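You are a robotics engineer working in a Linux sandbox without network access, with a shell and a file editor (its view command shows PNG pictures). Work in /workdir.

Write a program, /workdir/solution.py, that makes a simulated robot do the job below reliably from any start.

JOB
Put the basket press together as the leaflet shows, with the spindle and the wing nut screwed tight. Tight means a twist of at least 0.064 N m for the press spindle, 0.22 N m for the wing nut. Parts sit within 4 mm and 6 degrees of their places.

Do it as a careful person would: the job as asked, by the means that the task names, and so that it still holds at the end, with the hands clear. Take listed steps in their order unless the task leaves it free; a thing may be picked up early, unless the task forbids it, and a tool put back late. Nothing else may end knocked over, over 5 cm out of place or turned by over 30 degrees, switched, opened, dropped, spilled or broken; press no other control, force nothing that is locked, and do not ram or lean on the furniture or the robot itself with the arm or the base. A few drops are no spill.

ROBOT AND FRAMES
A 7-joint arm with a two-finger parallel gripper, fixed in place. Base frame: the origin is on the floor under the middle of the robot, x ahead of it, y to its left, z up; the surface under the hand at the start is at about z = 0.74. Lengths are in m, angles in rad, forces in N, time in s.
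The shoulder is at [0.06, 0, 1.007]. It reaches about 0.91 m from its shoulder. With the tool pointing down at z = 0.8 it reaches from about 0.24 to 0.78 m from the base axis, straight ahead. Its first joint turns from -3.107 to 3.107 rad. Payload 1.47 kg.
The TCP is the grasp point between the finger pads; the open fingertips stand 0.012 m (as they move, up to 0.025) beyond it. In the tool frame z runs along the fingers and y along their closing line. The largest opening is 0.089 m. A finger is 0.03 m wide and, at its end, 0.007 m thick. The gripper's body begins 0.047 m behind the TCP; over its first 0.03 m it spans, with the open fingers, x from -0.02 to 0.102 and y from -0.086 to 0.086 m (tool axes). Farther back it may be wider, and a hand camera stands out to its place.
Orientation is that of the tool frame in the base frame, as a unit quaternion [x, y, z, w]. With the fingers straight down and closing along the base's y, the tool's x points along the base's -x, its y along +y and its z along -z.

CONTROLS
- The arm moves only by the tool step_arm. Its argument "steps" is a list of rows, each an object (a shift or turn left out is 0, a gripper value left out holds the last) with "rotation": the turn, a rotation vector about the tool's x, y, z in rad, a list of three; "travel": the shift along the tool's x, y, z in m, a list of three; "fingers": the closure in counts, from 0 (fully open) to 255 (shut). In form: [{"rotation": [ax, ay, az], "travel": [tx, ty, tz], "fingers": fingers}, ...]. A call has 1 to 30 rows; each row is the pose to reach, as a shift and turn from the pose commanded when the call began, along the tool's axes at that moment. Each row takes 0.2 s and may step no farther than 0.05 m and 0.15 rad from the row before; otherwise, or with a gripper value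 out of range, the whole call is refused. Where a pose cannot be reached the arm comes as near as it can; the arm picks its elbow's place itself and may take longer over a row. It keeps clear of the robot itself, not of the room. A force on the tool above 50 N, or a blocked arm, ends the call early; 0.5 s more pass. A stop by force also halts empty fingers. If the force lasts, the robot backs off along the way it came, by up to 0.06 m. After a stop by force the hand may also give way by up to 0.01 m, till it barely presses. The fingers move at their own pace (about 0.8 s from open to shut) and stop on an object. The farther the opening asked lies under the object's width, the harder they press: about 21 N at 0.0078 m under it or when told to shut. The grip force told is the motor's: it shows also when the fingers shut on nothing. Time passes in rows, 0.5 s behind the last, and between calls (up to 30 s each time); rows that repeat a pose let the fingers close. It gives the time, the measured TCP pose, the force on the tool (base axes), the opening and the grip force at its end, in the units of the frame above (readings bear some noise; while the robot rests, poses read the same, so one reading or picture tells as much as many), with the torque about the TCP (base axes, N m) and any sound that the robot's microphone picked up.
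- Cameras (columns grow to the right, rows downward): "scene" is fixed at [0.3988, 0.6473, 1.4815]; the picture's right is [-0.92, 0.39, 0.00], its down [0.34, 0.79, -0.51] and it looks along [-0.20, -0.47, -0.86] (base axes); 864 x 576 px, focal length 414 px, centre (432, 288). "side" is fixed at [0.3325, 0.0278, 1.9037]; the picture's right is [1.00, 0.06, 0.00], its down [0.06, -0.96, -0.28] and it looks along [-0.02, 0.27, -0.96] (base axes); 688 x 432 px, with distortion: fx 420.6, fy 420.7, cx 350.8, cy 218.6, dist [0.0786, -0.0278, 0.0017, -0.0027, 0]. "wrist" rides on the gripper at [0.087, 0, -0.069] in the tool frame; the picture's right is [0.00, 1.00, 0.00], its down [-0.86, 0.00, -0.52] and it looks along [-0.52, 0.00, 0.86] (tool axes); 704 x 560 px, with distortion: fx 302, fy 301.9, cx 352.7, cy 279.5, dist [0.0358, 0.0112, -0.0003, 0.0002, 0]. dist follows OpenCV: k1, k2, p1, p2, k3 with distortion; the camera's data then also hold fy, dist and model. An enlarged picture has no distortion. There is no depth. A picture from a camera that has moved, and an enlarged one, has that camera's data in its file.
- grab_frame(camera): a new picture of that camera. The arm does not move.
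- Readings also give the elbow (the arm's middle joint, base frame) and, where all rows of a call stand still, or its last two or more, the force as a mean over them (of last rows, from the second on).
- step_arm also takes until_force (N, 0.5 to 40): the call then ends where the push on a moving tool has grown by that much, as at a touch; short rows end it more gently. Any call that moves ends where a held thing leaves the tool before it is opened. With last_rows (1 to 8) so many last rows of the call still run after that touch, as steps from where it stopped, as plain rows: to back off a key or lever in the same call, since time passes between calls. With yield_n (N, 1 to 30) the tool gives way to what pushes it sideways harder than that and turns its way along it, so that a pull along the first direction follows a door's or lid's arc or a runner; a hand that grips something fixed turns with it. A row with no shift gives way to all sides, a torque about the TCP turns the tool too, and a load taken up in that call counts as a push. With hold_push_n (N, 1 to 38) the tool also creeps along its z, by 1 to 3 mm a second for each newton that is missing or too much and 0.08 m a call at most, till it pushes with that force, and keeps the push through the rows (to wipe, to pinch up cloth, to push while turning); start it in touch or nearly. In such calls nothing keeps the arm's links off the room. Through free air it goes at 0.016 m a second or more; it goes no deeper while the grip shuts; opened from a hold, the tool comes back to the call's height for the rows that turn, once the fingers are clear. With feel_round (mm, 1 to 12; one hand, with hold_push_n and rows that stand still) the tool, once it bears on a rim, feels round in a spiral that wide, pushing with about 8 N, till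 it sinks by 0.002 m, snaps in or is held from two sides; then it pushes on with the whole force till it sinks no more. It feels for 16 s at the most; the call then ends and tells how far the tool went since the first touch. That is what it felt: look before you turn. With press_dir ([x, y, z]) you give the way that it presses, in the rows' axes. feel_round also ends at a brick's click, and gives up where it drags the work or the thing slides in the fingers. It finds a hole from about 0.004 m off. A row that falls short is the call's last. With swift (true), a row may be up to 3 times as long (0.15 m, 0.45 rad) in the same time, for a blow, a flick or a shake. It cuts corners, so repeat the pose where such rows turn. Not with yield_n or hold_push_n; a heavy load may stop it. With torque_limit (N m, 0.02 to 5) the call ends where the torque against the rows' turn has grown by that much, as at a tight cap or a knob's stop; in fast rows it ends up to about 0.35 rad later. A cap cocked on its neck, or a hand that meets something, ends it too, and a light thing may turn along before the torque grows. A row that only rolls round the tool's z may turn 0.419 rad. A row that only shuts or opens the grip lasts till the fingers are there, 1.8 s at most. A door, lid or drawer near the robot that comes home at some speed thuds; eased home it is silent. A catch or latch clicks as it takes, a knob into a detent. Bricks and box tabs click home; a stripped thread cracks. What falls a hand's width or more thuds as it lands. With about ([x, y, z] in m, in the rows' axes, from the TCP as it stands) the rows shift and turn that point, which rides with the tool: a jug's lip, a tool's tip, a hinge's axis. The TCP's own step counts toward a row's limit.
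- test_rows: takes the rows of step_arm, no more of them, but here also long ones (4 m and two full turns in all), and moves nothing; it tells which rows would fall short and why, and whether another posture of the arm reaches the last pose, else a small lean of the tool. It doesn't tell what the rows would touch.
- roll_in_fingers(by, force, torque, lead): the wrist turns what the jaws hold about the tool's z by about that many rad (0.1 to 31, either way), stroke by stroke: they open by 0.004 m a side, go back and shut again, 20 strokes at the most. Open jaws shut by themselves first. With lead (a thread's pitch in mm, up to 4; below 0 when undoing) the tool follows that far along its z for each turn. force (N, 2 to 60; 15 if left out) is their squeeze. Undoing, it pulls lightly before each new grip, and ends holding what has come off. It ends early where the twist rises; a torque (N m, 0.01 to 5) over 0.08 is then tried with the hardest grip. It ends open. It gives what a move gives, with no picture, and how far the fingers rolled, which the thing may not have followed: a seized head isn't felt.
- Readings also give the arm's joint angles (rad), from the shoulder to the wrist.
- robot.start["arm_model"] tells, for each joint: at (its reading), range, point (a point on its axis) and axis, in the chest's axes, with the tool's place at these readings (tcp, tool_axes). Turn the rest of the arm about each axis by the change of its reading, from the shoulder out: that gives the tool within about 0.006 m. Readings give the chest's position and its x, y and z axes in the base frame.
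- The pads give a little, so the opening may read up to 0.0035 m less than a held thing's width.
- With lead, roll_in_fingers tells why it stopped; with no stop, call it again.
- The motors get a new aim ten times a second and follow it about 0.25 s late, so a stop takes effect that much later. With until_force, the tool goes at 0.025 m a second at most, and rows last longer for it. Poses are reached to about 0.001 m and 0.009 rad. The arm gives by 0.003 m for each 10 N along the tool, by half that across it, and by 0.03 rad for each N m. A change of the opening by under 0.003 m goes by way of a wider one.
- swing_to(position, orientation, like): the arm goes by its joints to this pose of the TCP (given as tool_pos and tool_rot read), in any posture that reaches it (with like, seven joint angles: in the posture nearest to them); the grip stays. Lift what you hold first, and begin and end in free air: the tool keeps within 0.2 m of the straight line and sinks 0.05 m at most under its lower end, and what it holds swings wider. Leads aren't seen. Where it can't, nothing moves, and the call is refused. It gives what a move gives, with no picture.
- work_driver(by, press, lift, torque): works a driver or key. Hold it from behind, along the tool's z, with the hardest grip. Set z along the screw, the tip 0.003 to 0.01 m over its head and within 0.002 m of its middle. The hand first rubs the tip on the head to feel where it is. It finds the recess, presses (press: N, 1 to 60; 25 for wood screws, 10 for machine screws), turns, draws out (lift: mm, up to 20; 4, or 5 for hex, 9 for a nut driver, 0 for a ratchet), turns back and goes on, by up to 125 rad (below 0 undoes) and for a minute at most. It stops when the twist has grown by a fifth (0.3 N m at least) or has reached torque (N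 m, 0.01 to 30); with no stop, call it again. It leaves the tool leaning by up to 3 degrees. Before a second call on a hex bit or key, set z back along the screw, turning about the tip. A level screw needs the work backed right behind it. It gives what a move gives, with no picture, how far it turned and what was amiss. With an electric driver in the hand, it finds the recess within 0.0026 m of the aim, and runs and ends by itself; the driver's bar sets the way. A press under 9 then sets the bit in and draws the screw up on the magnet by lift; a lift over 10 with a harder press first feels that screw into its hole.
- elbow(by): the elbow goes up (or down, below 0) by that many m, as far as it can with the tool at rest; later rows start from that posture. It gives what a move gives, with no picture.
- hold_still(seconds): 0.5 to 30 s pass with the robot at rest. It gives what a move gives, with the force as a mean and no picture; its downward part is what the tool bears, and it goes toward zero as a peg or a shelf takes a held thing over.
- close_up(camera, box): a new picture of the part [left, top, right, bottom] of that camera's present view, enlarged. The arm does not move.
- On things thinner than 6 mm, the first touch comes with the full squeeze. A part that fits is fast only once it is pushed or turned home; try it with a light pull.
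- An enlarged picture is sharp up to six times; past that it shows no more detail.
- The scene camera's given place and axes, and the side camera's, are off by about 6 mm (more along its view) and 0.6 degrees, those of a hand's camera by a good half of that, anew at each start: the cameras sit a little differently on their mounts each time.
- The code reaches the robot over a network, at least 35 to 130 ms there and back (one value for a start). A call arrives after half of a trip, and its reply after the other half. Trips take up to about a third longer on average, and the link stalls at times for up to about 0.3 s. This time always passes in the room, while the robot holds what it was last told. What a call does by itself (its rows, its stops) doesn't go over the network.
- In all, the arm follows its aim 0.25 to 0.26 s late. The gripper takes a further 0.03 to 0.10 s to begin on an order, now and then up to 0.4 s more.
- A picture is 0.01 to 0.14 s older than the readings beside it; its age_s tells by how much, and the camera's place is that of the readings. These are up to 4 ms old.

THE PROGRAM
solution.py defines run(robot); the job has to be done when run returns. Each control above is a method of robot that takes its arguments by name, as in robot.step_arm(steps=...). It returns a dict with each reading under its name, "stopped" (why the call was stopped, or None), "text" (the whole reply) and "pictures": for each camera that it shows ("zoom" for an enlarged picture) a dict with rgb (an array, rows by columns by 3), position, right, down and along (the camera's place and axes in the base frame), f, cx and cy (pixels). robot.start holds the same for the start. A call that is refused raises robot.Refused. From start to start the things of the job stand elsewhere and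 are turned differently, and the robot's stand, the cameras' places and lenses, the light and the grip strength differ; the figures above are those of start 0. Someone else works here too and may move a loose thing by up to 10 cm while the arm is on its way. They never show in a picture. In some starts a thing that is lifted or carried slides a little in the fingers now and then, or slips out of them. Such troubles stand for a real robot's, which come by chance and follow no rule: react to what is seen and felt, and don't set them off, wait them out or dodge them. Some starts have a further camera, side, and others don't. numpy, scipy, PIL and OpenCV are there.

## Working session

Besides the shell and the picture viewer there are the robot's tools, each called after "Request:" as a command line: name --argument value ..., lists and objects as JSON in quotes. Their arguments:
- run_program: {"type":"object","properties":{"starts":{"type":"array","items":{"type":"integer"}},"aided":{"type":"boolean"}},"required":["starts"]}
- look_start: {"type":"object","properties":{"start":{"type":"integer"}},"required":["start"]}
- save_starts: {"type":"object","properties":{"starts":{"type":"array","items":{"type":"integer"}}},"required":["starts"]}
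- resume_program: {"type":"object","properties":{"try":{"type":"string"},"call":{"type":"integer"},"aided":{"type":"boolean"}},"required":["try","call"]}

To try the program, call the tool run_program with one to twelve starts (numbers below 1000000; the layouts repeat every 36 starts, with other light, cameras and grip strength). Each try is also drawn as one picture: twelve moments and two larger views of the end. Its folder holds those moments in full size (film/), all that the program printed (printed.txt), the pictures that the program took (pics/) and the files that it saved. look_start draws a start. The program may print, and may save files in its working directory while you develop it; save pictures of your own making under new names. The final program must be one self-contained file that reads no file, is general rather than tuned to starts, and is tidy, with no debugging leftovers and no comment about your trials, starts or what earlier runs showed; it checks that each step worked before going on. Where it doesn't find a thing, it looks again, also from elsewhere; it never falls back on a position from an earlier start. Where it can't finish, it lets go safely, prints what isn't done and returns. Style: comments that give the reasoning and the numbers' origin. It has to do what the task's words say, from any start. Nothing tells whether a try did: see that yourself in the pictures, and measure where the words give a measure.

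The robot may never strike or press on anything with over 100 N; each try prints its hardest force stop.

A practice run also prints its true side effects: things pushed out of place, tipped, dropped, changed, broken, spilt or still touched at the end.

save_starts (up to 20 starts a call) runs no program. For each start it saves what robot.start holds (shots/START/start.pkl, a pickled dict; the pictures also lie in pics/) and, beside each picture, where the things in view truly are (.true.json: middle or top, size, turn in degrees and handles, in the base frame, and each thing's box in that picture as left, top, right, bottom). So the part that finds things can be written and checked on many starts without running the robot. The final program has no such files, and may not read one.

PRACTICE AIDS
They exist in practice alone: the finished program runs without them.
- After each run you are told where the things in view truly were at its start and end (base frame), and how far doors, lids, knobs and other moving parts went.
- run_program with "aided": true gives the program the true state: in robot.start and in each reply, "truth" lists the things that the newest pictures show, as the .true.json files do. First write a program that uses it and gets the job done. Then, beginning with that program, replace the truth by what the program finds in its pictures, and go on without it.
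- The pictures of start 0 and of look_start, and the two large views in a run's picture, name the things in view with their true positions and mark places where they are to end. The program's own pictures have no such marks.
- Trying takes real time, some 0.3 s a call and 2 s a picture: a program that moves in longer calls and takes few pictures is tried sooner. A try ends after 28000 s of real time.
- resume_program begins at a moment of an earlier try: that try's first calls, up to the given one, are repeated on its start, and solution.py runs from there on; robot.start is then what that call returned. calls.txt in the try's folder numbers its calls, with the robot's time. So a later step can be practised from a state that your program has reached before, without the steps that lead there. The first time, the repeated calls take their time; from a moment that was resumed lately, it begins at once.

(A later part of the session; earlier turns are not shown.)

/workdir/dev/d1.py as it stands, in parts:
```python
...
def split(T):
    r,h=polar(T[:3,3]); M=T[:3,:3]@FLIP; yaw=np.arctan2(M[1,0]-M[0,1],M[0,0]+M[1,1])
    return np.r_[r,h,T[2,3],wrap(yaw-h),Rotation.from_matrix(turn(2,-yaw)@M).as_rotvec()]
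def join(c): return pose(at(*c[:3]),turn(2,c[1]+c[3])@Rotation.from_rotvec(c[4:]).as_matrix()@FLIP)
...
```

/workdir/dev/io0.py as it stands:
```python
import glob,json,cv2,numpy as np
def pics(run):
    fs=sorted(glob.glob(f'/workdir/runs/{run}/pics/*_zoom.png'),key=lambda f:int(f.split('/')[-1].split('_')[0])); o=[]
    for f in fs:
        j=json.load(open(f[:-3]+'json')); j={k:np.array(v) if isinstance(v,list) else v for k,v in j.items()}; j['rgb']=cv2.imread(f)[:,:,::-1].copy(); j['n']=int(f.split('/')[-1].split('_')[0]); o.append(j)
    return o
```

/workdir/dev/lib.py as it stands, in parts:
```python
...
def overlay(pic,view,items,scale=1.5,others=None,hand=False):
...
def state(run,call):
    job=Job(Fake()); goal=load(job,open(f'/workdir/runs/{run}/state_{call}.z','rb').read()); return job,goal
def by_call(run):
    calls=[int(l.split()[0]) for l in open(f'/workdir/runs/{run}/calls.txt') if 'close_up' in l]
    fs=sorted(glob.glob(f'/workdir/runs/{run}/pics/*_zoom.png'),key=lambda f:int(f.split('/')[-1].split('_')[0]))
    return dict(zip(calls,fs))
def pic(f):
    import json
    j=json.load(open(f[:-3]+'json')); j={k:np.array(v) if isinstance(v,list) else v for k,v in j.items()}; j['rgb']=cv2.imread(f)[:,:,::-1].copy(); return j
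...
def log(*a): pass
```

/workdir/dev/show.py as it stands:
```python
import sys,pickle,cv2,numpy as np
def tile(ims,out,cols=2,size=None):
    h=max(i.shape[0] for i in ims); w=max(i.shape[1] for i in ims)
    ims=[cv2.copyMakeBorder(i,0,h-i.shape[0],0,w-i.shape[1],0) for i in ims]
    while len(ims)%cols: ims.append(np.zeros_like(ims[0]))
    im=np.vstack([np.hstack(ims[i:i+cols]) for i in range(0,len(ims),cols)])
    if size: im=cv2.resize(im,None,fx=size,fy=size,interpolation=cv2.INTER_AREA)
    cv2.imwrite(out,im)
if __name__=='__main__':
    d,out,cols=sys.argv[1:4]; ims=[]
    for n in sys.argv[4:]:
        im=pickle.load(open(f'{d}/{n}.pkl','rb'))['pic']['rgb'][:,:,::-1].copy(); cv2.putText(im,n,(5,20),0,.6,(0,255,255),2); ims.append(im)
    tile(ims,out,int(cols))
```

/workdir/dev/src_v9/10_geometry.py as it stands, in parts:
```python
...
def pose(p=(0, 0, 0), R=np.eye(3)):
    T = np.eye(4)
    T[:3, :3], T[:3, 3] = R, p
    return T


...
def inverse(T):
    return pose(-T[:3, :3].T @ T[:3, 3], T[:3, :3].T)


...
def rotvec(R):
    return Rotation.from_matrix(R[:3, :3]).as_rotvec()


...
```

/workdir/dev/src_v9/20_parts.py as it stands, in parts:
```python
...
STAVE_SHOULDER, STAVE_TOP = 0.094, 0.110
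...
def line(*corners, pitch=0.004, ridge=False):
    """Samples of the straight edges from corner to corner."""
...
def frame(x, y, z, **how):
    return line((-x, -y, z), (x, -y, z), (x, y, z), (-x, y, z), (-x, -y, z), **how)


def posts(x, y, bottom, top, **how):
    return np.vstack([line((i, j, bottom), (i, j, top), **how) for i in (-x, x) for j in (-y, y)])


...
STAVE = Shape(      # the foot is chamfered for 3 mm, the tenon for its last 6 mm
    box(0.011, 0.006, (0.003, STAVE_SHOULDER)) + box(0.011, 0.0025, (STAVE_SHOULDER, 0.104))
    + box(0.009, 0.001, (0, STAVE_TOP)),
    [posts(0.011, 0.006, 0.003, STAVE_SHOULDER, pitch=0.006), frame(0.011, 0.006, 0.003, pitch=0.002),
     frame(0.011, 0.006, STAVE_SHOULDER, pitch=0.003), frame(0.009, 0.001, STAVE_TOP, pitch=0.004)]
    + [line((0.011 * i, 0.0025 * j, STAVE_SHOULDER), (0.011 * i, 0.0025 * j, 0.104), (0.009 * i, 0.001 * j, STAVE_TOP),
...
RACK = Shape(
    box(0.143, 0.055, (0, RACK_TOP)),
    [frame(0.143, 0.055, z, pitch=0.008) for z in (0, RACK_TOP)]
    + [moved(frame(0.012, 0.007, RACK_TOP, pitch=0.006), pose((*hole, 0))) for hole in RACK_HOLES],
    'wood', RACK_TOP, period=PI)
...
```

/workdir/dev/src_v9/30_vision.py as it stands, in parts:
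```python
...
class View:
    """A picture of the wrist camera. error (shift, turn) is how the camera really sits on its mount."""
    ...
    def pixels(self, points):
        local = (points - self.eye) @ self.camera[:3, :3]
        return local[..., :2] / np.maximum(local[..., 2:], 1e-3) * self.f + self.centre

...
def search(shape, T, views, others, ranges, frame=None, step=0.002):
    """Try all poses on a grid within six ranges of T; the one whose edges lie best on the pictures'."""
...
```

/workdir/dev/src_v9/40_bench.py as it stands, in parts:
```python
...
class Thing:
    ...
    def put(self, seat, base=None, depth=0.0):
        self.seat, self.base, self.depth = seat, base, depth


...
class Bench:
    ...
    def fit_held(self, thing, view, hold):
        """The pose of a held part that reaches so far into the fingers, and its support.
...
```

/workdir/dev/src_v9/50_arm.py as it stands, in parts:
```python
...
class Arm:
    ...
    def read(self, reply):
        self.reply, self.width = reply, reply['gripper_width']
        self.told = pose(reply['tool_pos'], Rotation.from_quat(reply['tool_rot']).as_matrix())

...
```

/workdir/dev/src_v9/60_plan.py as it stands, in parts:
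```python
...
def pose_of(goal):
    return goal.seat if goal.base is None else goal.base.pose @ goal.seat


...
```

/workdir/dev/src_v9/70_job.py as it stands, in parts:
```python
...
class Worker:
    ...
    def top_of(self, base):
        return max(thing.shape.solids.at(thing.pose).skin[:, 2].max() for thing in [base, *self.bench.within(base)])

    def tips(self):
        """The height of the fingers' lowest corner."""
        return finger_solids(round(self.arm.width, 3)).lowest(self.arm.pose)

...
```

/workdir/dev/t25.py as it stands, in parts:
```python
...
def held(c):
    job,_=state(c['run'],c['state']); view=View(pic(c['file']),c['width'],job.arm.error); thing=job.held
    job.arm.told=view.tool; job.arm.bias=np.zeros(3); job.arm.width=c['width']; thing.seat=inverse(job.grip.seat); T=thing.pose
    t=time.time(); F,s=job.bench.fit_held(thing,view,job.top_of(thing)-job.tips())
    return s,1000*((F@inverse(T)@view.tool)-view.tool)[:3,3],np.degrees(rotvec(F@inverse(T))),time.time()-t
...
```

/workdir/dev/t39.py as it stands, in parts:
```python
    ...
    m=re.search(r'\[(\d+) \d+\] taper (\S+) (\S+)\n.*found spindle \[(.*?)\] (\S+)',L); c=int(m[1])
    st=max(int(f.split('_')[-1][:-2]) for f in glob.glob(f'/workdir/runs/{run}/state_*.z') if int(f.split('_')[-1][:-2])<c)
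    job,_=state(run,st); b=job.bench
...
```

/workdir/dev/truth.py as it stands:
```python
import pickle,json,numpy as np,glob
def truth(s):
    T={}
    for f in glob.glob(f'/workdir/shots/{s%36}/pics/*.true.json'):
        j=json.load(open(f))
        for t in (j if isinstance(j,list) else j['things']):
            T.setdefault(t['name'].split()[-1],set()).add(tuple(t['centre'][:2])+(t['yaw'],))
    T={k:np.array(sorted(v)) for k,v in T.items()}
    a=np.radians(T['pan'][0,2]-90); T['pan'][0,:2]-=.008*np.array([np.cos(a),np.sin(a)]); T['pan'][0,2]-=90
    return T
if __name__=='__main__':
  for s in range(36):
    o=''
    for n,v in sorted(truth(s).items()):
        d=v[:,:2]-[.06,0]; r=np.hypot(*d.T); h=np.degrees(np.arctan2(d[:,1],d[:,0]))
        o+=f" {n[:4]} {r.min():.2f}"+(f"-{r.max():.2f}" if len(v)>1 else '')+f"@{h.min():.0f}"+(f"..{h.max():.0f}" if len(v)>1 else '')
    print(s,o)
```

View /workdir/dev/a.jpg

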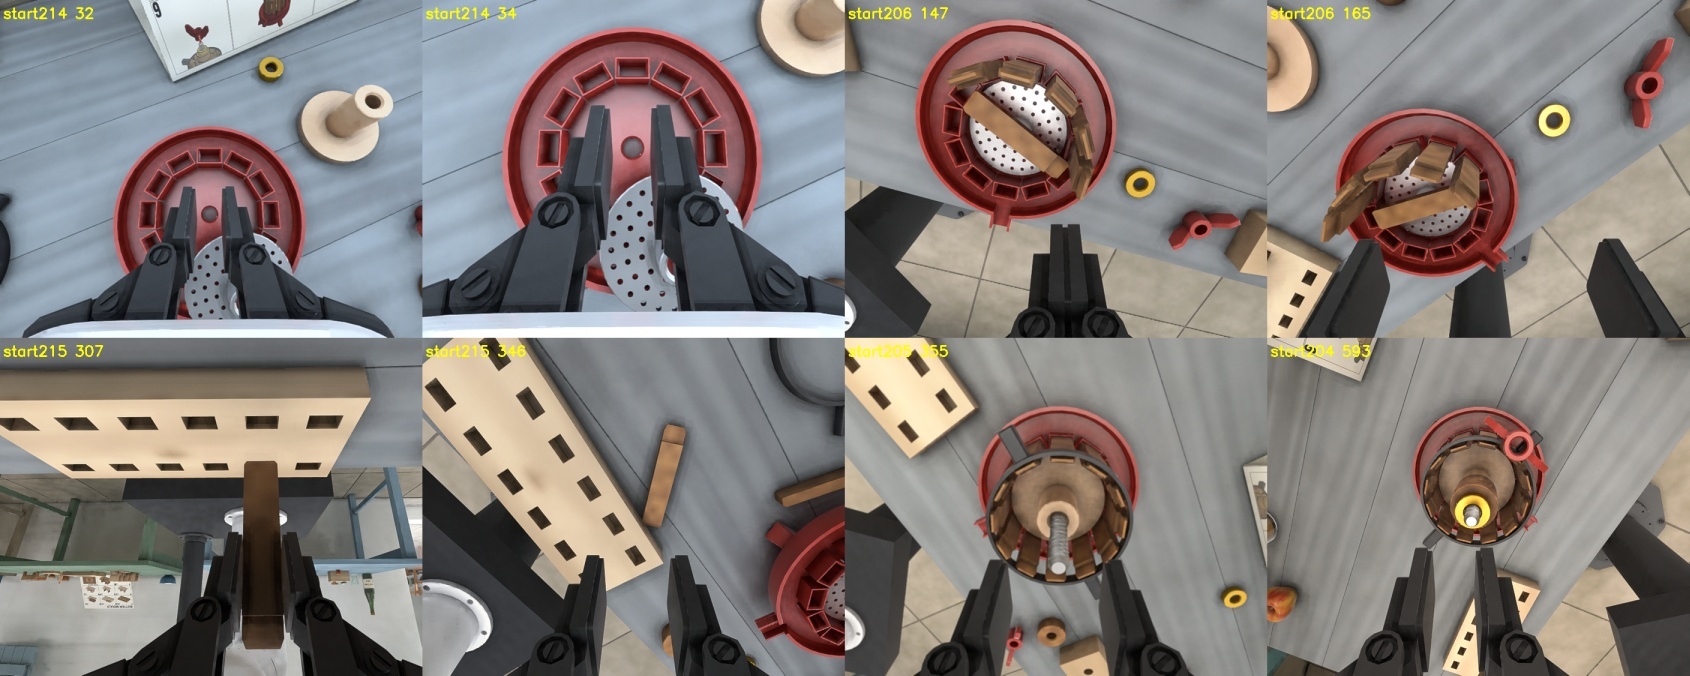

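```bash
cd /workdir/dev; ls ../runs/040_start215/state_* | sed 's/.*state_//' | sort -n | tr '\n' ' '; cat > t49.py <<'EOF'
from lib import *
run='040_start215'; m=by_call(run); ims=[]
for st,c in ((314,314),(314,316),(327,327),(327,329)):
    job,goal=state(run,st); b=job.bench
    p=pic(m[c]); v=View(p,0.0222,job.arm.error)
    job.arm.told=v.tool; job.arm.bias=np.zeros(3)
    print(c, 'held',job.held.pose[:3,3], rotvec(job.held.pose), 'goal', pose_of(job.goal)[:3,3], rotvec(pose_of(job.goal)), 'eye', v.eye)
    im=overlay(p,v,[(job.held.shape,job.held.pose),(RACK,b.rack.pose)],2.0)
    u=(v.pixels(job.held.pose[:3,3])*2).astype(int); im=im[max(0,u[1]-250):u[1]+450,max(0,u[0]-350):u[0]+350]; ims.append(cv2.resize(im,(700,700)))
tile(ims,'a.jpg',2,1)
EOF
python3 t49.py
```

```text
18.z 31.z 35.z 47.z 55.z 70.z 74.z 89.z 93.z 105.z 108.z 118.z 133.z 138.z 147.z 168.z 187.z 202.z 206.z 218.z 222.z 235.z 239.z 254.z 258.z 273.z 277.z 288.z 296.z 311.z 314.z 318.z 324.z 327.z 330.z 336.z 367.z 314 held [ 0.368 -0.02   0.767] [0.01  0.017 1.539] goal [ 0.37  -0.019  0.746] [0.    0.    1.544] eye [ 0.508 -0.024  0.844]
316 held [ 0.368 -0.02   0.768] [0.01  0.017 1.539] goal [ 0.37  -0.019  0.746] [0.    0.    1.544] eye [ 0.508 -0.024  0.844]
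327 held [ 0.368 -0.02   0.768] [0.017 0.015 1.542] goal [ 0.369 -0.02   0.746] [0.    0.    1.544] eye [ 0.508 -0.023  0.845]
329 held [ 0.368 -0.02   0.768] [0.017 0.014 1.542] goal [ 0.369 -0.02   0.746] [0.    0.    1.544] eye [ 0.508 -0.023  0.845]
```

View /workdir/dev/a.jpg

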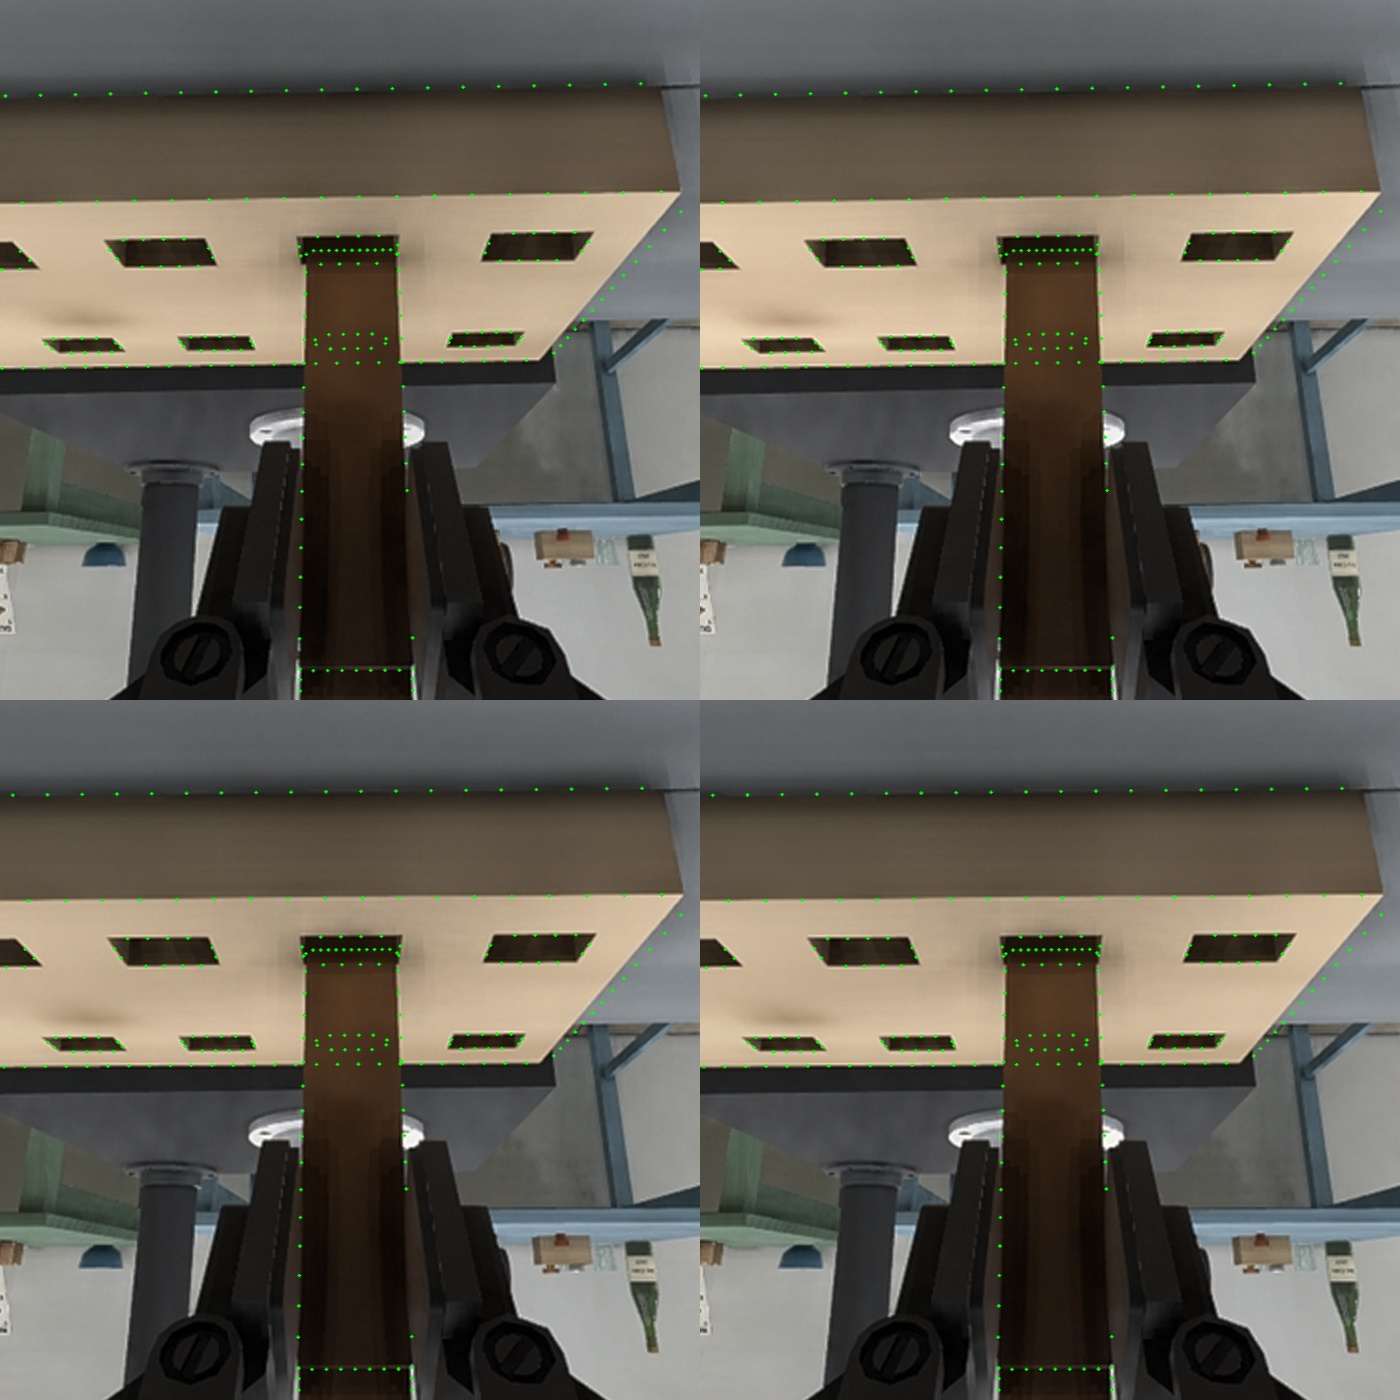

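```bash
cd /workdir/dev; cat > t50.py <<'EOF'
import glob,re
for f in sorted(glob.glob('/workdir/runs/0[234]*/log.txt')):
    L=open(f).read().split('\n')
    for i,l in enumerate(L):
        if re.search(r'take stave .* 0.74 ?\].* rack$',l):
            nx=[x for x in L[i+1:i+14]]
            g=next((x for x in nx if 'gripped' in x),''); h=next((x for x in nx if 'in hand' in x),''); lo=next((x for x in nx if 'lowered' in x),'')
            pl=re.search(r'place \[(.*?)\]',l)[1].split()
            print(f.split('/')[-2],l.split()[0],'lean',pl[4],pl[5],'w',g.split()[3] if g else '', '|',h.split('stave')[-1][:62],'|',lo.split('lowered')[-1][:32])
EOF
python3 t50.py; cat > t49.py <<'EOF'
from lib import *
run='040_start215'; m=by_call(run); ims=[]
job,goal=state(run,311); b=job.bench
for c in (307,320,332):
    p=pic(m[c]); v=View(p,0.0222,job.arm.error); T=v.tool@job.held.seat
    im=cv2.resize(p['rgb'][:,:,::-1],None,fx=8,fy=8,interpolation=cv2.INTER_CUBIC)
    u=(v.pixels(T[:3,3])*8).astype(int); im=im[max(0,u[1]-250):u[1]+250,max(0,u[0]-300):u[0]+300]; ims.append((255*(im/255)**0.6).astype('u1'))
p=pic(m[346]); im=cv2.resize(p['rgb'][250:330,350:440,::-1],(600,500),interpolation=cv2.INTER_CUBIC); ims.append(im)
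tile(ims,'a.jpg',2,1)
EOF
python3 t49.py
```

```text
022_start12 [288 lean 0. -1.081 w 21.80 |  0.77 [-0.244  0.229 -0.417] [-0.157  0.009 -0.313] 21.80 |  True 21.69 [ 0.963 -0.507] [-0.
022_start12 [363 lean 0. 0.921 w 12.00 |  0.70 [-0.171  0.101  0.118] [-0.128 -0.111  0.152] 12.00 |  True 21.85 [-0.105  0.115] [-0.
022_start23 [304 lean 0. -1.081 w 22.10 |  0.75 [-0.418  0.119  0.134] [-0.019 -0.232  0.007] 22.10 |  True 21.98 [-0.64   0.556] [-0.
022_start26 [269 lean 0. -1.081 w 12.00 |  0.78 [-0.194 -0.055  0.   ] [-0.121 -0.126 -0.096] 12.00 |  True 21.65 [-0.54   0.282] [-0.
022_start26 [332 lean 0. 0.921 w 22.10 |  0.70 [-0.299  0.313 -0.174] [ 0.096  0.306 -0.204] 22.10 |  True 22.71 [ 0.206 -1.317] [0.3
022_start5 [285 lean 0. 0.921 w 22.20 |  0.75 [ 0.304  0.123 -0.2  ] [-0.107  0.353  0.122] 22.20 |  True 0.61 [0.051 0.171] [-0.2, 
022_start5 [320 lean -0. 0.921 w 11.80 |  0.72 [-0.375  0.075 -0.242] [ 0.011 -0.396 -0.028] 11.80 |  True 20.26 [-0.101 -0.065] [-0.
023_start12 [292 lean -0. 0.671 w 22.10 |  0.81 [-0.099  0.631 -0.217] [ 0.222  0.084 -0.264] 22.10 |  True -0.54 [-0.665  0.474] [-1.
023_start12 [330 lean 0. 0.671 w 21.90 |  0.80 [ 0.001  0.604 -0.084] [-0.113  0.171  0.011] 21.90 |  True 0.32 [2.304 0.544] [0.7, 0
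023_start23 [265 lean 0. -1.081 w 12.20 |  0.68 [ 0.355  0.048 -0.016] [-0.036 -0.024  0.068] 12.20 |  True -0.19 [0.743 0.918] [-0.8,
023_start23 [305 lean -0. 0.671 w 22.20 |  0.76 [ 0.203  0.093 -0.255] [-0.118  0.787  0.092] 22.20 |  True 0.63 [ 0.046 -0.807] [-0.2
023_start26 [270 lean 0. -1.081 w 21.90 |  0.73 [-1.744  0.187  0.591] [-0.083 -0.065 -0.264] 21.90 |  True -1.80 [ 0.702 -0.746] [-0.
023_start26 [310 lean 0. 0.921 w 21.80 |  0.74 [-0.15   0.325 -0.382] [-0.028  0.02  -0.026] 21.80 |  True 0.69 [ 0.355 -0.683] [-0.4
023_start5 [290 lean -0. 0.921 w 22.00 |  0.72 [ 0.422  0.134 -0.116] [-0.085  0.353  0.108] 22.00 |  True 1.34 [0.234 0.409] [-0.3, 
023_start5 [339 lean 0. -1.081 w 22.00 |  0.75 [-1.113  0.046 -0.189] [ 0.015 -0.052  0.081] 22.00 |  True -1.53 [0.421 0.814] [0.5, 
024_start12 [283 lean 0. -1.081 w 22.10 |  0.77 [ 0.014  0.157 -0.528] [-0.155 -0.215 -0.136] 22.10 |  True -0.21 [-0.394  0.649] [-1.
024_start19 [257 lean 0. 0.921 w 12.00 |  0.59 [-0.177  0.711  0.125] [ 0.026 -0.218 -0.108] 12.00 |  False -2.35 [-0.32  -0.728] [-0
024_start26 [261 lean -0. 0.921 w 21.90 |  0.75 [-0.138  0.208 -0.323] [ 0.101  0.469 -0.204] 21.90 |  True 0.20 [0.611 0.314] [-0.6, 
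024_start3 [278 lean 0. 0.921 w 22.00 |  0.70 [0.038 0.578 0.007] [ 0.221  0.074 -0.433] 22.00 |  True 0.31 [ 0.101 -0.155] [-0.8
024_start31 [272 lean 0. 0.921 w 12.00 |  0.76 [0.82  0.505 0.281] [ 0.128  0.048 -0.184] 12.00 |  True -0.41 [-0.382  0.262] [0.6
024_start8 [254 lean -0. 0.921 w 21.90 |  0.70 [ 0.451  0.173 -0.398] [-0.019 -0.009 -0.012] 21.90 |  True 0.84 [0.779 0.21 ] [0.3, -
025_start12 [266 lean -0. 0.671 w 22.10 |  0.79 [ 0.184  0.271 -0.141] [ 0.276  0.785 -0.29 ] 22.10 |  True 0.48 [ 0.688 -0.132] [-0.8
025_start19 [250 lean 0. -1.081 w 22.00 |  0.74 [-0.243  0.53  -0.213] [-0.    -0.902 -0.019] 22.00 |  True -0.10 [0.007 0.834] [0.0, 
025_start26 [258 lean -0. 0.921 w 22.20 |  0.72 [-0.301  0.369 -0.495] [-0.105  0.999  0.088] 22.20 |  True 1.03 [0.669 0.074] [0.3, -
025_start31 [277 lean 0. 0.921 w 21.90 |  0.72 [0.017 0.146 0.47 ] [ 0.031  0.354 -0.059] 21.90 |  True -0.19 [0.35  0.479] [0.1, 
025_start71 [276 lean 0. -1.081 w 21.90 |  0.77 [-0.334 -0.11   0.909] [ 0.102 -0.129  0.076] 21.90 |  True 0.46 [0.803 0.046] [0.4, 0
025_start8 [260 lean 0. 0.921 w 21.70 |  0.69 [ 0.277  0.157 -0.094] [-0.148 -0.009  0.224] 21.70 |  True 0.35 [ 0.225 -0.122] [-0.7
026_start115 [255 lean 0. -1.081 w 21.90 |  | 
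026_start115 [272 lean 0. -1.081 w 22.10 |  0.82 [0.015 0.426 1.182] [ 0.153 -0.197  0.221] 22.10 |  True 0.51 [-0.206  0.828] [0.5,
035_start141 [252 lean 0. -1.081 w 22.10 |  0.82 [-0.679  0.301  1.204] [ 0.133 -0.353  0.122] 22.10 |  True -0.57 [-0.173 -0.157] [0.5
035_start146 [278 lean -0. 0.921 w 22.00 |  0.76 [ 0.214  0.564 -0.276] [ 0.042  0.055 -0.064] 22.00 |  True 0.17 [ 0.071 -0.292] [1.0,
035_start152 [264 lean 0. -1.081 w 22.20 |  0.83 [-0.141 -0.444  0.637] [-0.193 -0.008 -0.411] 22.20 |  True -0.04 [ 0.605 -0.235] [-0.
035_start157 [263 lean 0. 0.921 w 21.70 |  0.70 [0.77  0.023 0.342] [ 0.08   0.739 -0.116] 21.70 |  True -0.74 [-0.05  -0.944] [0.5
035_start163 [268 lean 0. 0.671 w 22.00 |  0.82 [-0.291  0.05  -0.345] [ 0.057  1.46  -0.063] 22.00 |  True 0.58 [0.438 0.143] [-0.3, 
035_start170 [267 lean -0. 0.921 w 22.00 |  0.73 [0.212 0.598 0.169] [ 0.22   0.348 -0.308] 22.00 | 
035_start170 [274 lean -0. 0.921 w 22.00 |  0.73 [0.212 0.598 0.169] [ 0.22   0.348 -0.308] 22.00 |  True 0.80 [-0.493 -0.336] [-0.5
039_start192 [323 lean 0. -1.081 w 22.00 |  0.79 [0.017 0.242 0.779] [-0.064 -0.441 -0.119] 22.00 |  True 0.10 [-0.791  0.085] [-0.6
039_start192 [418 lean -0. 0.671 w 22.00 |  0.82 [-0.71   0.125 -0.566] [ 0.021  2.654 -0.052] 22.00 |  True 21.60 [ 0.197 -0.203] [-0.
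039_start193 [314 lean -0. 0.791 w 22.10 |  0.71 [-0.684  0.427 -0.433] [-0.095  0.543  0.085] 22.10 |  True 1.44 [ 0.403 -0.897] [-0.2
039_start193 [352 lean -0. 0.671 w 12.00 |  0.75 [-0.358  0.504 -0.265] [0.028 0.506 0.042] 12.00 |  True 1.00 [ 0.857 -0.473] [0.6,
039_start193 [409 lean 0. 0.791 w 21.70 |  0.73 [ 0.89   0.393 -0.256] [-0.079  0.042  0.066] 21.70 |  True 0.47 [-0.252  0.018] [0.7,
039_start194 [326 lean 0. 0.921 w 12.10 |  0.81 [0.135 0.319 0.174] [-0.058  0.524  0.081] 12.10 |  True 0.27 [-0.566 -0.583] [-0.7
039_start195 [324 lean 0. 0.791 w 22.20 |  0.76 [ 0.099  0.393 -0.395] [-0.063  0.541  0.092] 22.20 |  True 22.40 [-0.283  0.374] [-0.
039_start195 [533 lean 0. -1.081 w 22.10 |  0.83 [-0.402  0.267 -0.231] [-0.097  0.106 -0.063] 22.10 | 
039_start196 [861 lean 0. 0.921 w 22.00 |  0.69 [ 0.073  0.01  -0.087] [-0.053  0.178  0.082] 22.00 |  True 0.07 [0.003 0.05 ] [-0.7, 
039_start197 [307 lean -0. 0.791 w 22.10 |  0.74 [ 0.151 -0.068 -0.326] [ 0.029  0.274 -0.026] 22.10 |  True 0.32 [-0.131 -0.012] [-0.7
039_start197 [359 lean 0. -1.081 w 22.10 |  0.81 [-0.279 -0.263  0.769] [-0.024 -0.654 -0.068] 22.10 |  True -0.36 [-0.143 -0.529] [-0.
039_start200 [319 lean 0. -1.081 w 12.30 |  0.79 [-0.29  0.74 -0.17] [ 0.139 -0.2    0.141] 12.30 |  False -4.33 [ 0.429 -0.245] [-0
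039_start202 [407 lean 0. 0.921 w 12.10 |  0.67 [ 0.48  -0.229 -0.186] [-0.107 -0.701  0.122] 12.10 |  True 20.73 [-0.035  0.225] [-0.
039_start203 [309 lean 0. -1.081 w 22.20 |  0.75 [-1.462 -0.079  0.303] [-0.058 -0.077 -0.223] 22.20 |  True -0.88 [-0.386 -0.978] [-0.
040_start215 [296 lean 0. 0.671 w 22.20 |  0.78 [-0.638  0.374 -0.685] [ 0.074  2.416 -0.056] 22.20 |  True 21.41 [-2.314 -0.844] [-1.
```

View /workdir/dev/a.jpg

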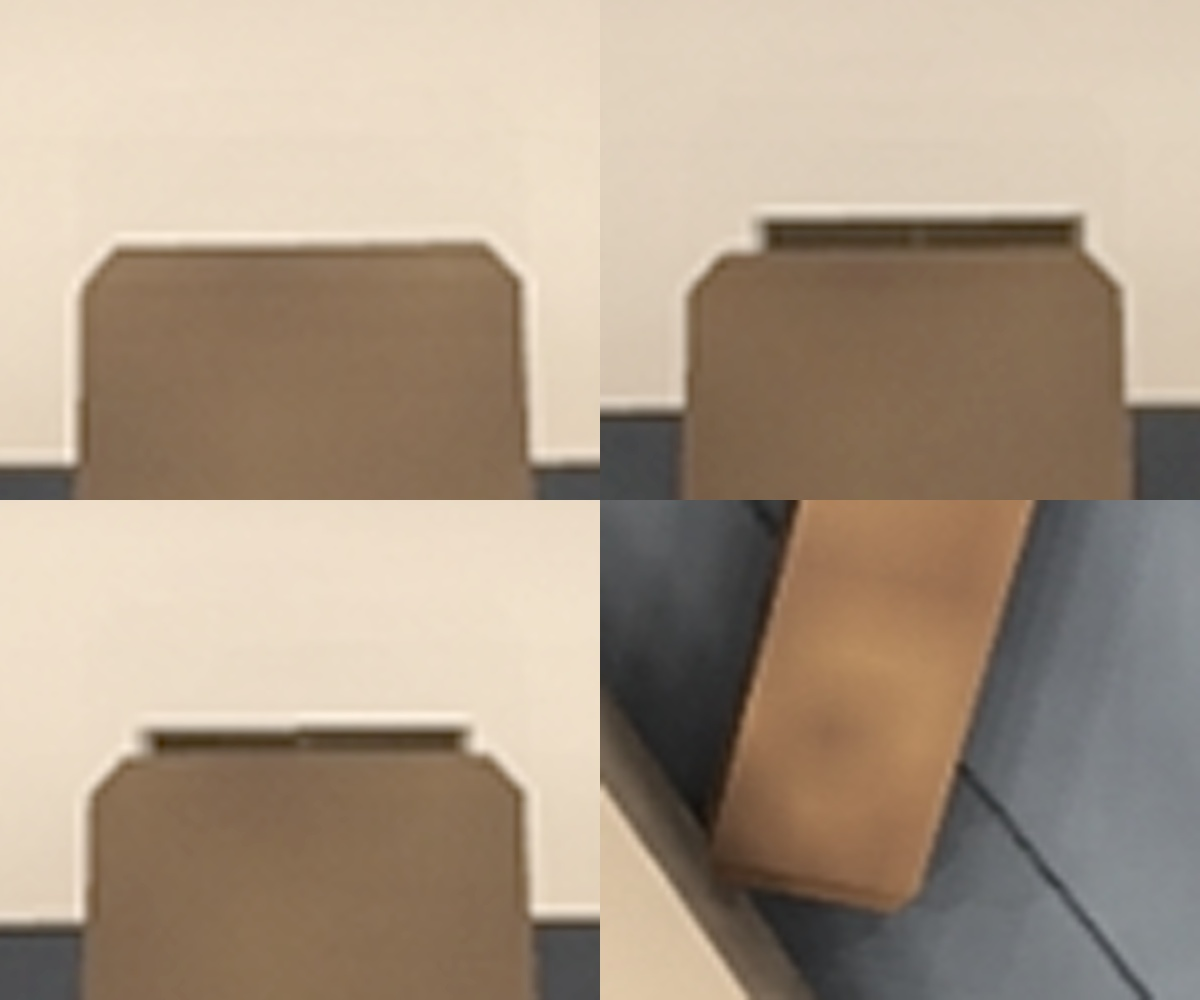

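```bash
cd /workdir/dev; cat > t51.py <<'EOF'
from lib import *
import re
def mk(lower, upper=0.003):
    e=[posts(0.011, 0.006, 0.003, STAVE_SHOULDER, pitch=0.006), frame(0.011, 0.006, upper, pitch=0.002),
     frame(0.011, 0.006, STAVE_SHOULDER, pitch=0.003), frame(0.009, 0.001, STAVE_TOP, pitch=0.004)]+ [line((0.011 * i, 0.0025 * j, STAVE_SHOULDER), (0.011 * i, 0.0025 * j, 0.104), (0.009 * i, 0.001 * j, STAVE_TOP),
            pitch=0.002) for i in (-1, 1) for j in (-1, 1)]
    if lower: e.append(frame(0.009,0.004,0,pitch=lower))
    return np.vstack(e)
cases=[]
for f in sorted(glob.glob('/workdir/runs/0[34]*/log.txt')):
    L=open(f).read().split('\n'); run=f.split('/')[-2]
    for i,l in enumerate(L):
        if re.search(r'take stave .* 0.74 ?\].* rack$',l) or (run.startswith('040_start21') and re.search(r'take stave .* pan$',l) and i<70):
            h=next((x for x in L[i+1:i+14] if 'in hand' in x),'')
            if not h: continue
            c=int(h[1:].split()[0]); st=[int(x.split('_')[-1][:-2]) for x in glob.glob(f'/workdir/runs/{run}/state_*.z')]
            st=[s for s in st if c<s<c+7]
            lo=next((x for x in L[i+1:i+14] if 'lowered' in x),'')
            if st: cases.append((run,c,min(st),re.search(r'place \[(.*?)\]',l)[1].split()[4],l.split()[-1],lo.split('lowered')[-1][:12]))
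for run,c,st,lean,to,lo in cases:
    try: job,goal=state(run,st)
    except Exception as e: continue
    if not job.held: continue
    b,th=job.bench,job.held
    v=View(pic(by_call(run)[c]),job.grip.width,job.arm.error); job.arm.told=v.tool; job.arm.bias=np.zeros(3); job.arm.width=job.grip.width
    nominal=inverse(job.grip.seat); out=[]
    for e in (mk(0),mk(0.002),mk(0.001)):
        STAVE.edges=e; th.put(nominal,job.arm)
        T,s=b.fit_held(th,v,job.top_of(th)-job.tips()); d=inverse(v.tool)@T@inverse(nominal)
        out.append(f'{s:.2f} sw {np.degrees(rotvec(d))[1]:5.2f} foot {np.round(1000*(v.tool@nominal)[:3,:3].T@((T-v.tool@nominal)[:3,3]),1)}')
    print(run[4:],c,to,lean,f'{job.grip.width:.3f}',lo,' | '.join(out))
EOF
python3 t51.py
```

```text
start141 263 rack 0. 0.022  True -0.57  0.83 sw -0.29 foot [ 0.1  0.3 -0.9] | 0.83 sw -0.29 foot [ 0.1  0.3 -0.9] | 0.83 sw -0.29 foot [ 0.1  0.3 -0.9]
start146 289 rack -0. 0.022  True 0.17 [ 0.75 sw  0.09 foot [-0.5 -0.1  0.6] | 0.66 sw  0.12 foot [-0.5 -0.2  0.5] | 0.61 sw  0.13 foot [-0.5 -0.2  0.5]
start152 275 rack 0. 0.022  True -0.04  0.82 sw  0.22 foot [ 0.1  1.2 -0.8] | 0.82 sw  0.22 foot [ 0.1  1.2 -0.8] | 0.82 sw  0.22 foot [ 0.1  1.2 -0.8]
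start157 274 rack 0. 0.022  True -0.74  0.68 sw  0.33 foot [ 0.1 -1.   0.2] | 0.61 sw  0.58 foot [ 0.1 -1.4  0.2] | 0.57 sw  0.67 foot [ 0.1 -1.5  0.2]
start163 279 rack 0. 0.022  True 0.58 [ 0.80 sw  1.85 foot [-0.1 -2.1  0.3] | 0.75 sw -0.66 foot [-0.1  0.7  0.6] | 0.69 sw -0.61 foot [-0.1  0.7  0.6]
start170 287 rack -0. 0.022  0.73 sw  0.48 foot [-0.1 -1.5 -0.4] | 0.66 sw  0.94 foot [-0.1 -2.2 -0.5] | 0.61 sw  1.38 foot [-0.2 -2.6 -0.4]
start170 287 rack -0. 0.022  True 0.80 [ 0.73 sw  0.48 foot [-0.1 -1.5 -0.4] | 0.66 sw  0.94 foot [-0.1 -2.2 -0.5] | 0.61 sw  1.38 foot [-0.2 -2.6 -0.4]
start192 334 rack 0. 0.022  True 0.10 [ 0.80 sw -0.23 foot [ 0.6  0.1 -0.8] | 0.80 sw -0.23 foot [ 0.6  0.1 -0.8] | 0.80 sw -0.23 foot [ 0.6  0.1 -0.8]
start192 429 rack -0. 0.022  True 21.60  0.82 sw  2.35 foot [ 0.  -3.2  0.2] | 0.73 sw  0.35 foot [ 0.1 -0.3  0.3] | 0.71 sw  0.53 foot [ 0.1 -0.5  0.3]
start193 325 rack -0. 0.022  True 1.44 [ 0.77 sw -0.61 foot [-0.5  0.4 -0.7] | 0.69 sw  0.27 foot [-0.2 -1.4 -1. ] | 0.61 sw  0.51 foot [-0.5  0.   0.2]
start193 363 rack -0. 0.012  True 1.00 [ 0.75 sw  0.02 foot [ 0.  -0.5  0.4] | 0.71 sw  2.51 foot [ 3.3 -0.5  0. ] | 0.69 sw  2.40 foot [ 3.2 -0.5  0. ]
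start193 420 rack 0. 0.022  True 0.47 [ 0.73 sw  0.07 foot [-0.4 -0.9 -1. ] | 0.62 sw  0.63 foot [-0.4 -1.  -0.2] | 0.58 sw  0.64 foot [-0.4 -1.3 -0.3]
start194 337 rack 0. 0.012  True 0.27 [ 0.80 sw  0.61 foot [ 0.6 -0.3 -0.2] | 0.71 sw  0.57 foot [ 0.5 -0.3 -0.2] | 0.60 sw  0.57 foot [ 0.6 -0.2 -0.3]
start195 337 rack 0. 0.022  True 22.40  0.76 sw -0.50 foot [-0.4  0.4  0.3] | 0.67 sw -0.12 foot [-0.5  0.1  0.4] | 0.62 sw -0.17 foot [-0.5  0.1  0.3]
start196 872 rack 0. 0.022  True 0.07 [ 0.70 sw -0.59 foot [0.  0.1 0.2] | 0.64 sw -0.66 foot [ 0.  0. -0.] | 0.60 sw -0.72 foot [ 0.   0.  -0.1]
start197 316 rack -0. 0.022  True 0.32 [ 0.74 sw  0.36 foot [-0.1 -1.2 -0.1] | 0.66 sw  0.49 foot [-0.1 -1.4 -0.1] | 0.62 sw  0.61 foot [-0.1 -1.7 -0.2]
start197 370 rack 0. 0.022  True -0.36  0.80 sw -0.77 foot [-0.2 -0.3 -1.1] | 0.80 sw -0.77 foot [-0.2 -0.3 -1.1] | 0.80 sw -0.77 foot [-0.2 -0.3 -1.1]
start200 330 rack 0. 0.012  False -4.33 0.79 sw -0.30 foot [ 1.   0.5 -0.9] | 0.79 sw -0.30 foot [ 1.   0.5 -0.9] | 0.79 sw -0.30 foot [ 1.   0.5 -0.9]
start202 418 rack 0. 0.012  True 20.73  0.69 sw -0.97 foot [-0.7  0.1  0.4] | 0.59 sw -0.99 foot [-0.7  0.2  0.4] | 0.48 sw  0.40 foot [-0.1  0.2  1.5]
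start203 320 rack 0. 0.022  True -0.88  0.75 sw  0.14 foot [ 0.1 -0.2 -1.8] | 0.75 sw  0.14 foot [ 0.1 -0.2 -1.8] | 0.75 sw  0.14 foot [ 0.1 -0.2 -1.8]
start210 50 pan 0. 0.012  True -0.56  0.86 sw  0.54 foot [ 0.3  0.4 -0.3] | 0.86 sw  0.56 foot [ 0.4  0.4 -0.4] | 0.87 sw  0.58 foot [ 0.4  0.4 -0.4]
start210 69 pan 0. 0.012  False -0.58 0.86 sw  0.07 foot [-0.4 -0.3 -0.3] | 0.86 sw  0.07 foot [-0.5 -0.3 -0.4] | 0.86 sw  0.13 foot [-0.5 -0.3 -0.5]
start210 87 pan 0. 0.012  True 0.14 [ 0.88 sw -0.10 foot [-0.4 -0.3 -0.9] | 0.88 sw  0.02 foot [-0.5 -0.3 -0.9] | 0.85 sw  0.75 foot [-1.  -0.3 -0.5]
start210 106 pan 0. 0.012  True 0.03 [ 0.87 sw -0.06 foot [-0.1  0.3 -0.5] | 0.87 sw  0.13 foot [ 0.   0.3 -0.5] | 0.87 sw  0.23 foot [ 0.2  0.3 -0.6]
start210 123 pan 0. 0.012  True 0.16 [ 0.88 sw -0.32 foot [-0.1  0.2 -0.4] | 0.88 sw -0.20 foot [ 0.1  0.2 -0.4] | 0.87 sw -0.12 foot [ 0.2  0.2 -0.5]
start210 142 pan 0. 0.012  True 0.23 [ 0.85 sw  0.35 foot [ 0.4  0.2 -0.6] | 0.86 sw  0.45 foot [ 0.5  0.2 -0.7] | 0.86 sw  0.52 foot [ 0.6  0.2 -0.7]
start211 70 pan 0. 0.012  True -0.14  0.84 sw -0.03 foot [ 0.  -0.1 -0.1] | 0.84 sw  0.08 foot [ 0.2 -0.1 -0.1] | 0.84 sw  0.21 foot [ 0.3 -0.1 -0.2]
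start211 87 pan 0. 0.012  True 16.28  0.86 sw -0.16 foot [-0.  -0.2 -0.1] | 0.86 sw -0.06 foot [ 0.1 -0.2 -0.1] | 0.85 sw  0.04 foot [ 0.2 -0.2 -0.2]
start211 107 pan 0. 0.012  True -0.37  0.84 sw -0.16 foot [-0.5 -0.1 -0.3] | 0.83 sw -0.03 foot [-0.3 -0.1 -0.3] | 0.83 sw  0.02 foot [-0.3 -0.1 -0.3]
start211 126 pan 0. 0.012  True 0.21 [ 0.83 sw -0.27 foot [-0.4 -0.1 -0.2] | 0.82 sw -0.16 foot [-0.3 -0.1 -0.3] | 0.82 sw -0.05 foot [-0.1 -0.1 -0.3]
start211 145 pan 0. 0.012  True -0.12  0.85 sw  0.10 foot [ 0.3 -0.1  0.3] | 0.84 sw  0.19 foot [ 0.4 -0.1  0.3] | 0.84 sw  0.31 foot [ 0.6 -0.1  0.2]
start212 91 pan 0. 0.012  False -0.25 0.86 sw  0.69 foot [-0.4 -0.   0.2] | 0.86 sw  0.83 foot [-0.6 -0.   0.2] | 0.87 sw  0.90 foot [-0.7 -0.   0.1]
start212 109 pan 0. 0.012  True 0.23 [ 0.80 sw  0.07 foot [-0.4 -0.   0.1] | 0.80 sw  0.22 foot [-0.3 -0.   0. ] | 0.79 sw  0.26 foot [-0.2 -0.   0.1]
start212 128 pan 0. 0.012  True 0.99 [ 0.82 sw  0.19 foot [ 0.2 -0.1 -3.3] | 0.82 sw  0.33 foot [ 0.3 -0.1 -3.4] | 0.82 sw  0.50 foot [ 0.6 -0.1 -3.5]
start212 145 pan 0. 0.012  True 0.10 [ 0.82 sw  0.24 foot [ 0.6  0.  -0.5] | 0.81 sw  0.37 foot [ 0.8  0.  -0.6] | 0.81 sw  0.51 foot [ 0.9  0.  -0.7]
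start214 47 pan 0. 0.012  True -1.47  0.83 sw  0.36 foot [-0.   0.2 -0.6] | 0.83 sw  0.43 foot [-0.1  0.2 -0.6] | 0.84 sw  0.50 foot [-0.2  0.2 -0.6]
start214 86 pan 0. 0.012  True -0.76  0.82 sw -0.24 foot [-0.6 -0.2 -0.4] | 0.81 sw -0.13 foot [-0.5 -0.2 -0.4] | 0.81 sw -0.02 foot [-0.3 -0.2 -0.4]
start214 103 pan 0. 0.012  True 0.68 [ 0.84 sw -0.32 foot [-0.5 -0.1 -0.3] | 0.85 sw -0.18 foot [-0.3 -0.1 -0.3] | 0.85 sw -0.06 foot [-0.2 -0.1 -0.4]
start215 66 pan 0. 0.012  True -0.15  0.80 sw  0.57 foot [ 0.4 -0.2 -0.1] | 0.81 sw  0.67 foot [ 0.5 -0.2 -0.1] | 0.82 sw  0.75 foot [ 0.6 -0.2 -0.1]
start215 85 pan 0. 0.012  True -0.02  0.84 sw  0.01 foot [0.1 0.3 0.4] | 0.83 sw  0.09 foot [-0.   0.3  0.4] | 0.82 sw  0.18 foot [-0.2  0.3  0.4]
start215 307 rack 0. 0.022  True 21.41  0.78 sw  2.08 foot [ 0.1 -2.9 -0.5] | 0.71 sw  0.04 foot [ 0.3  0.1 -0.3] | 0.69 sw  0.12 foot [ 0.3  0.  -0.3]
```

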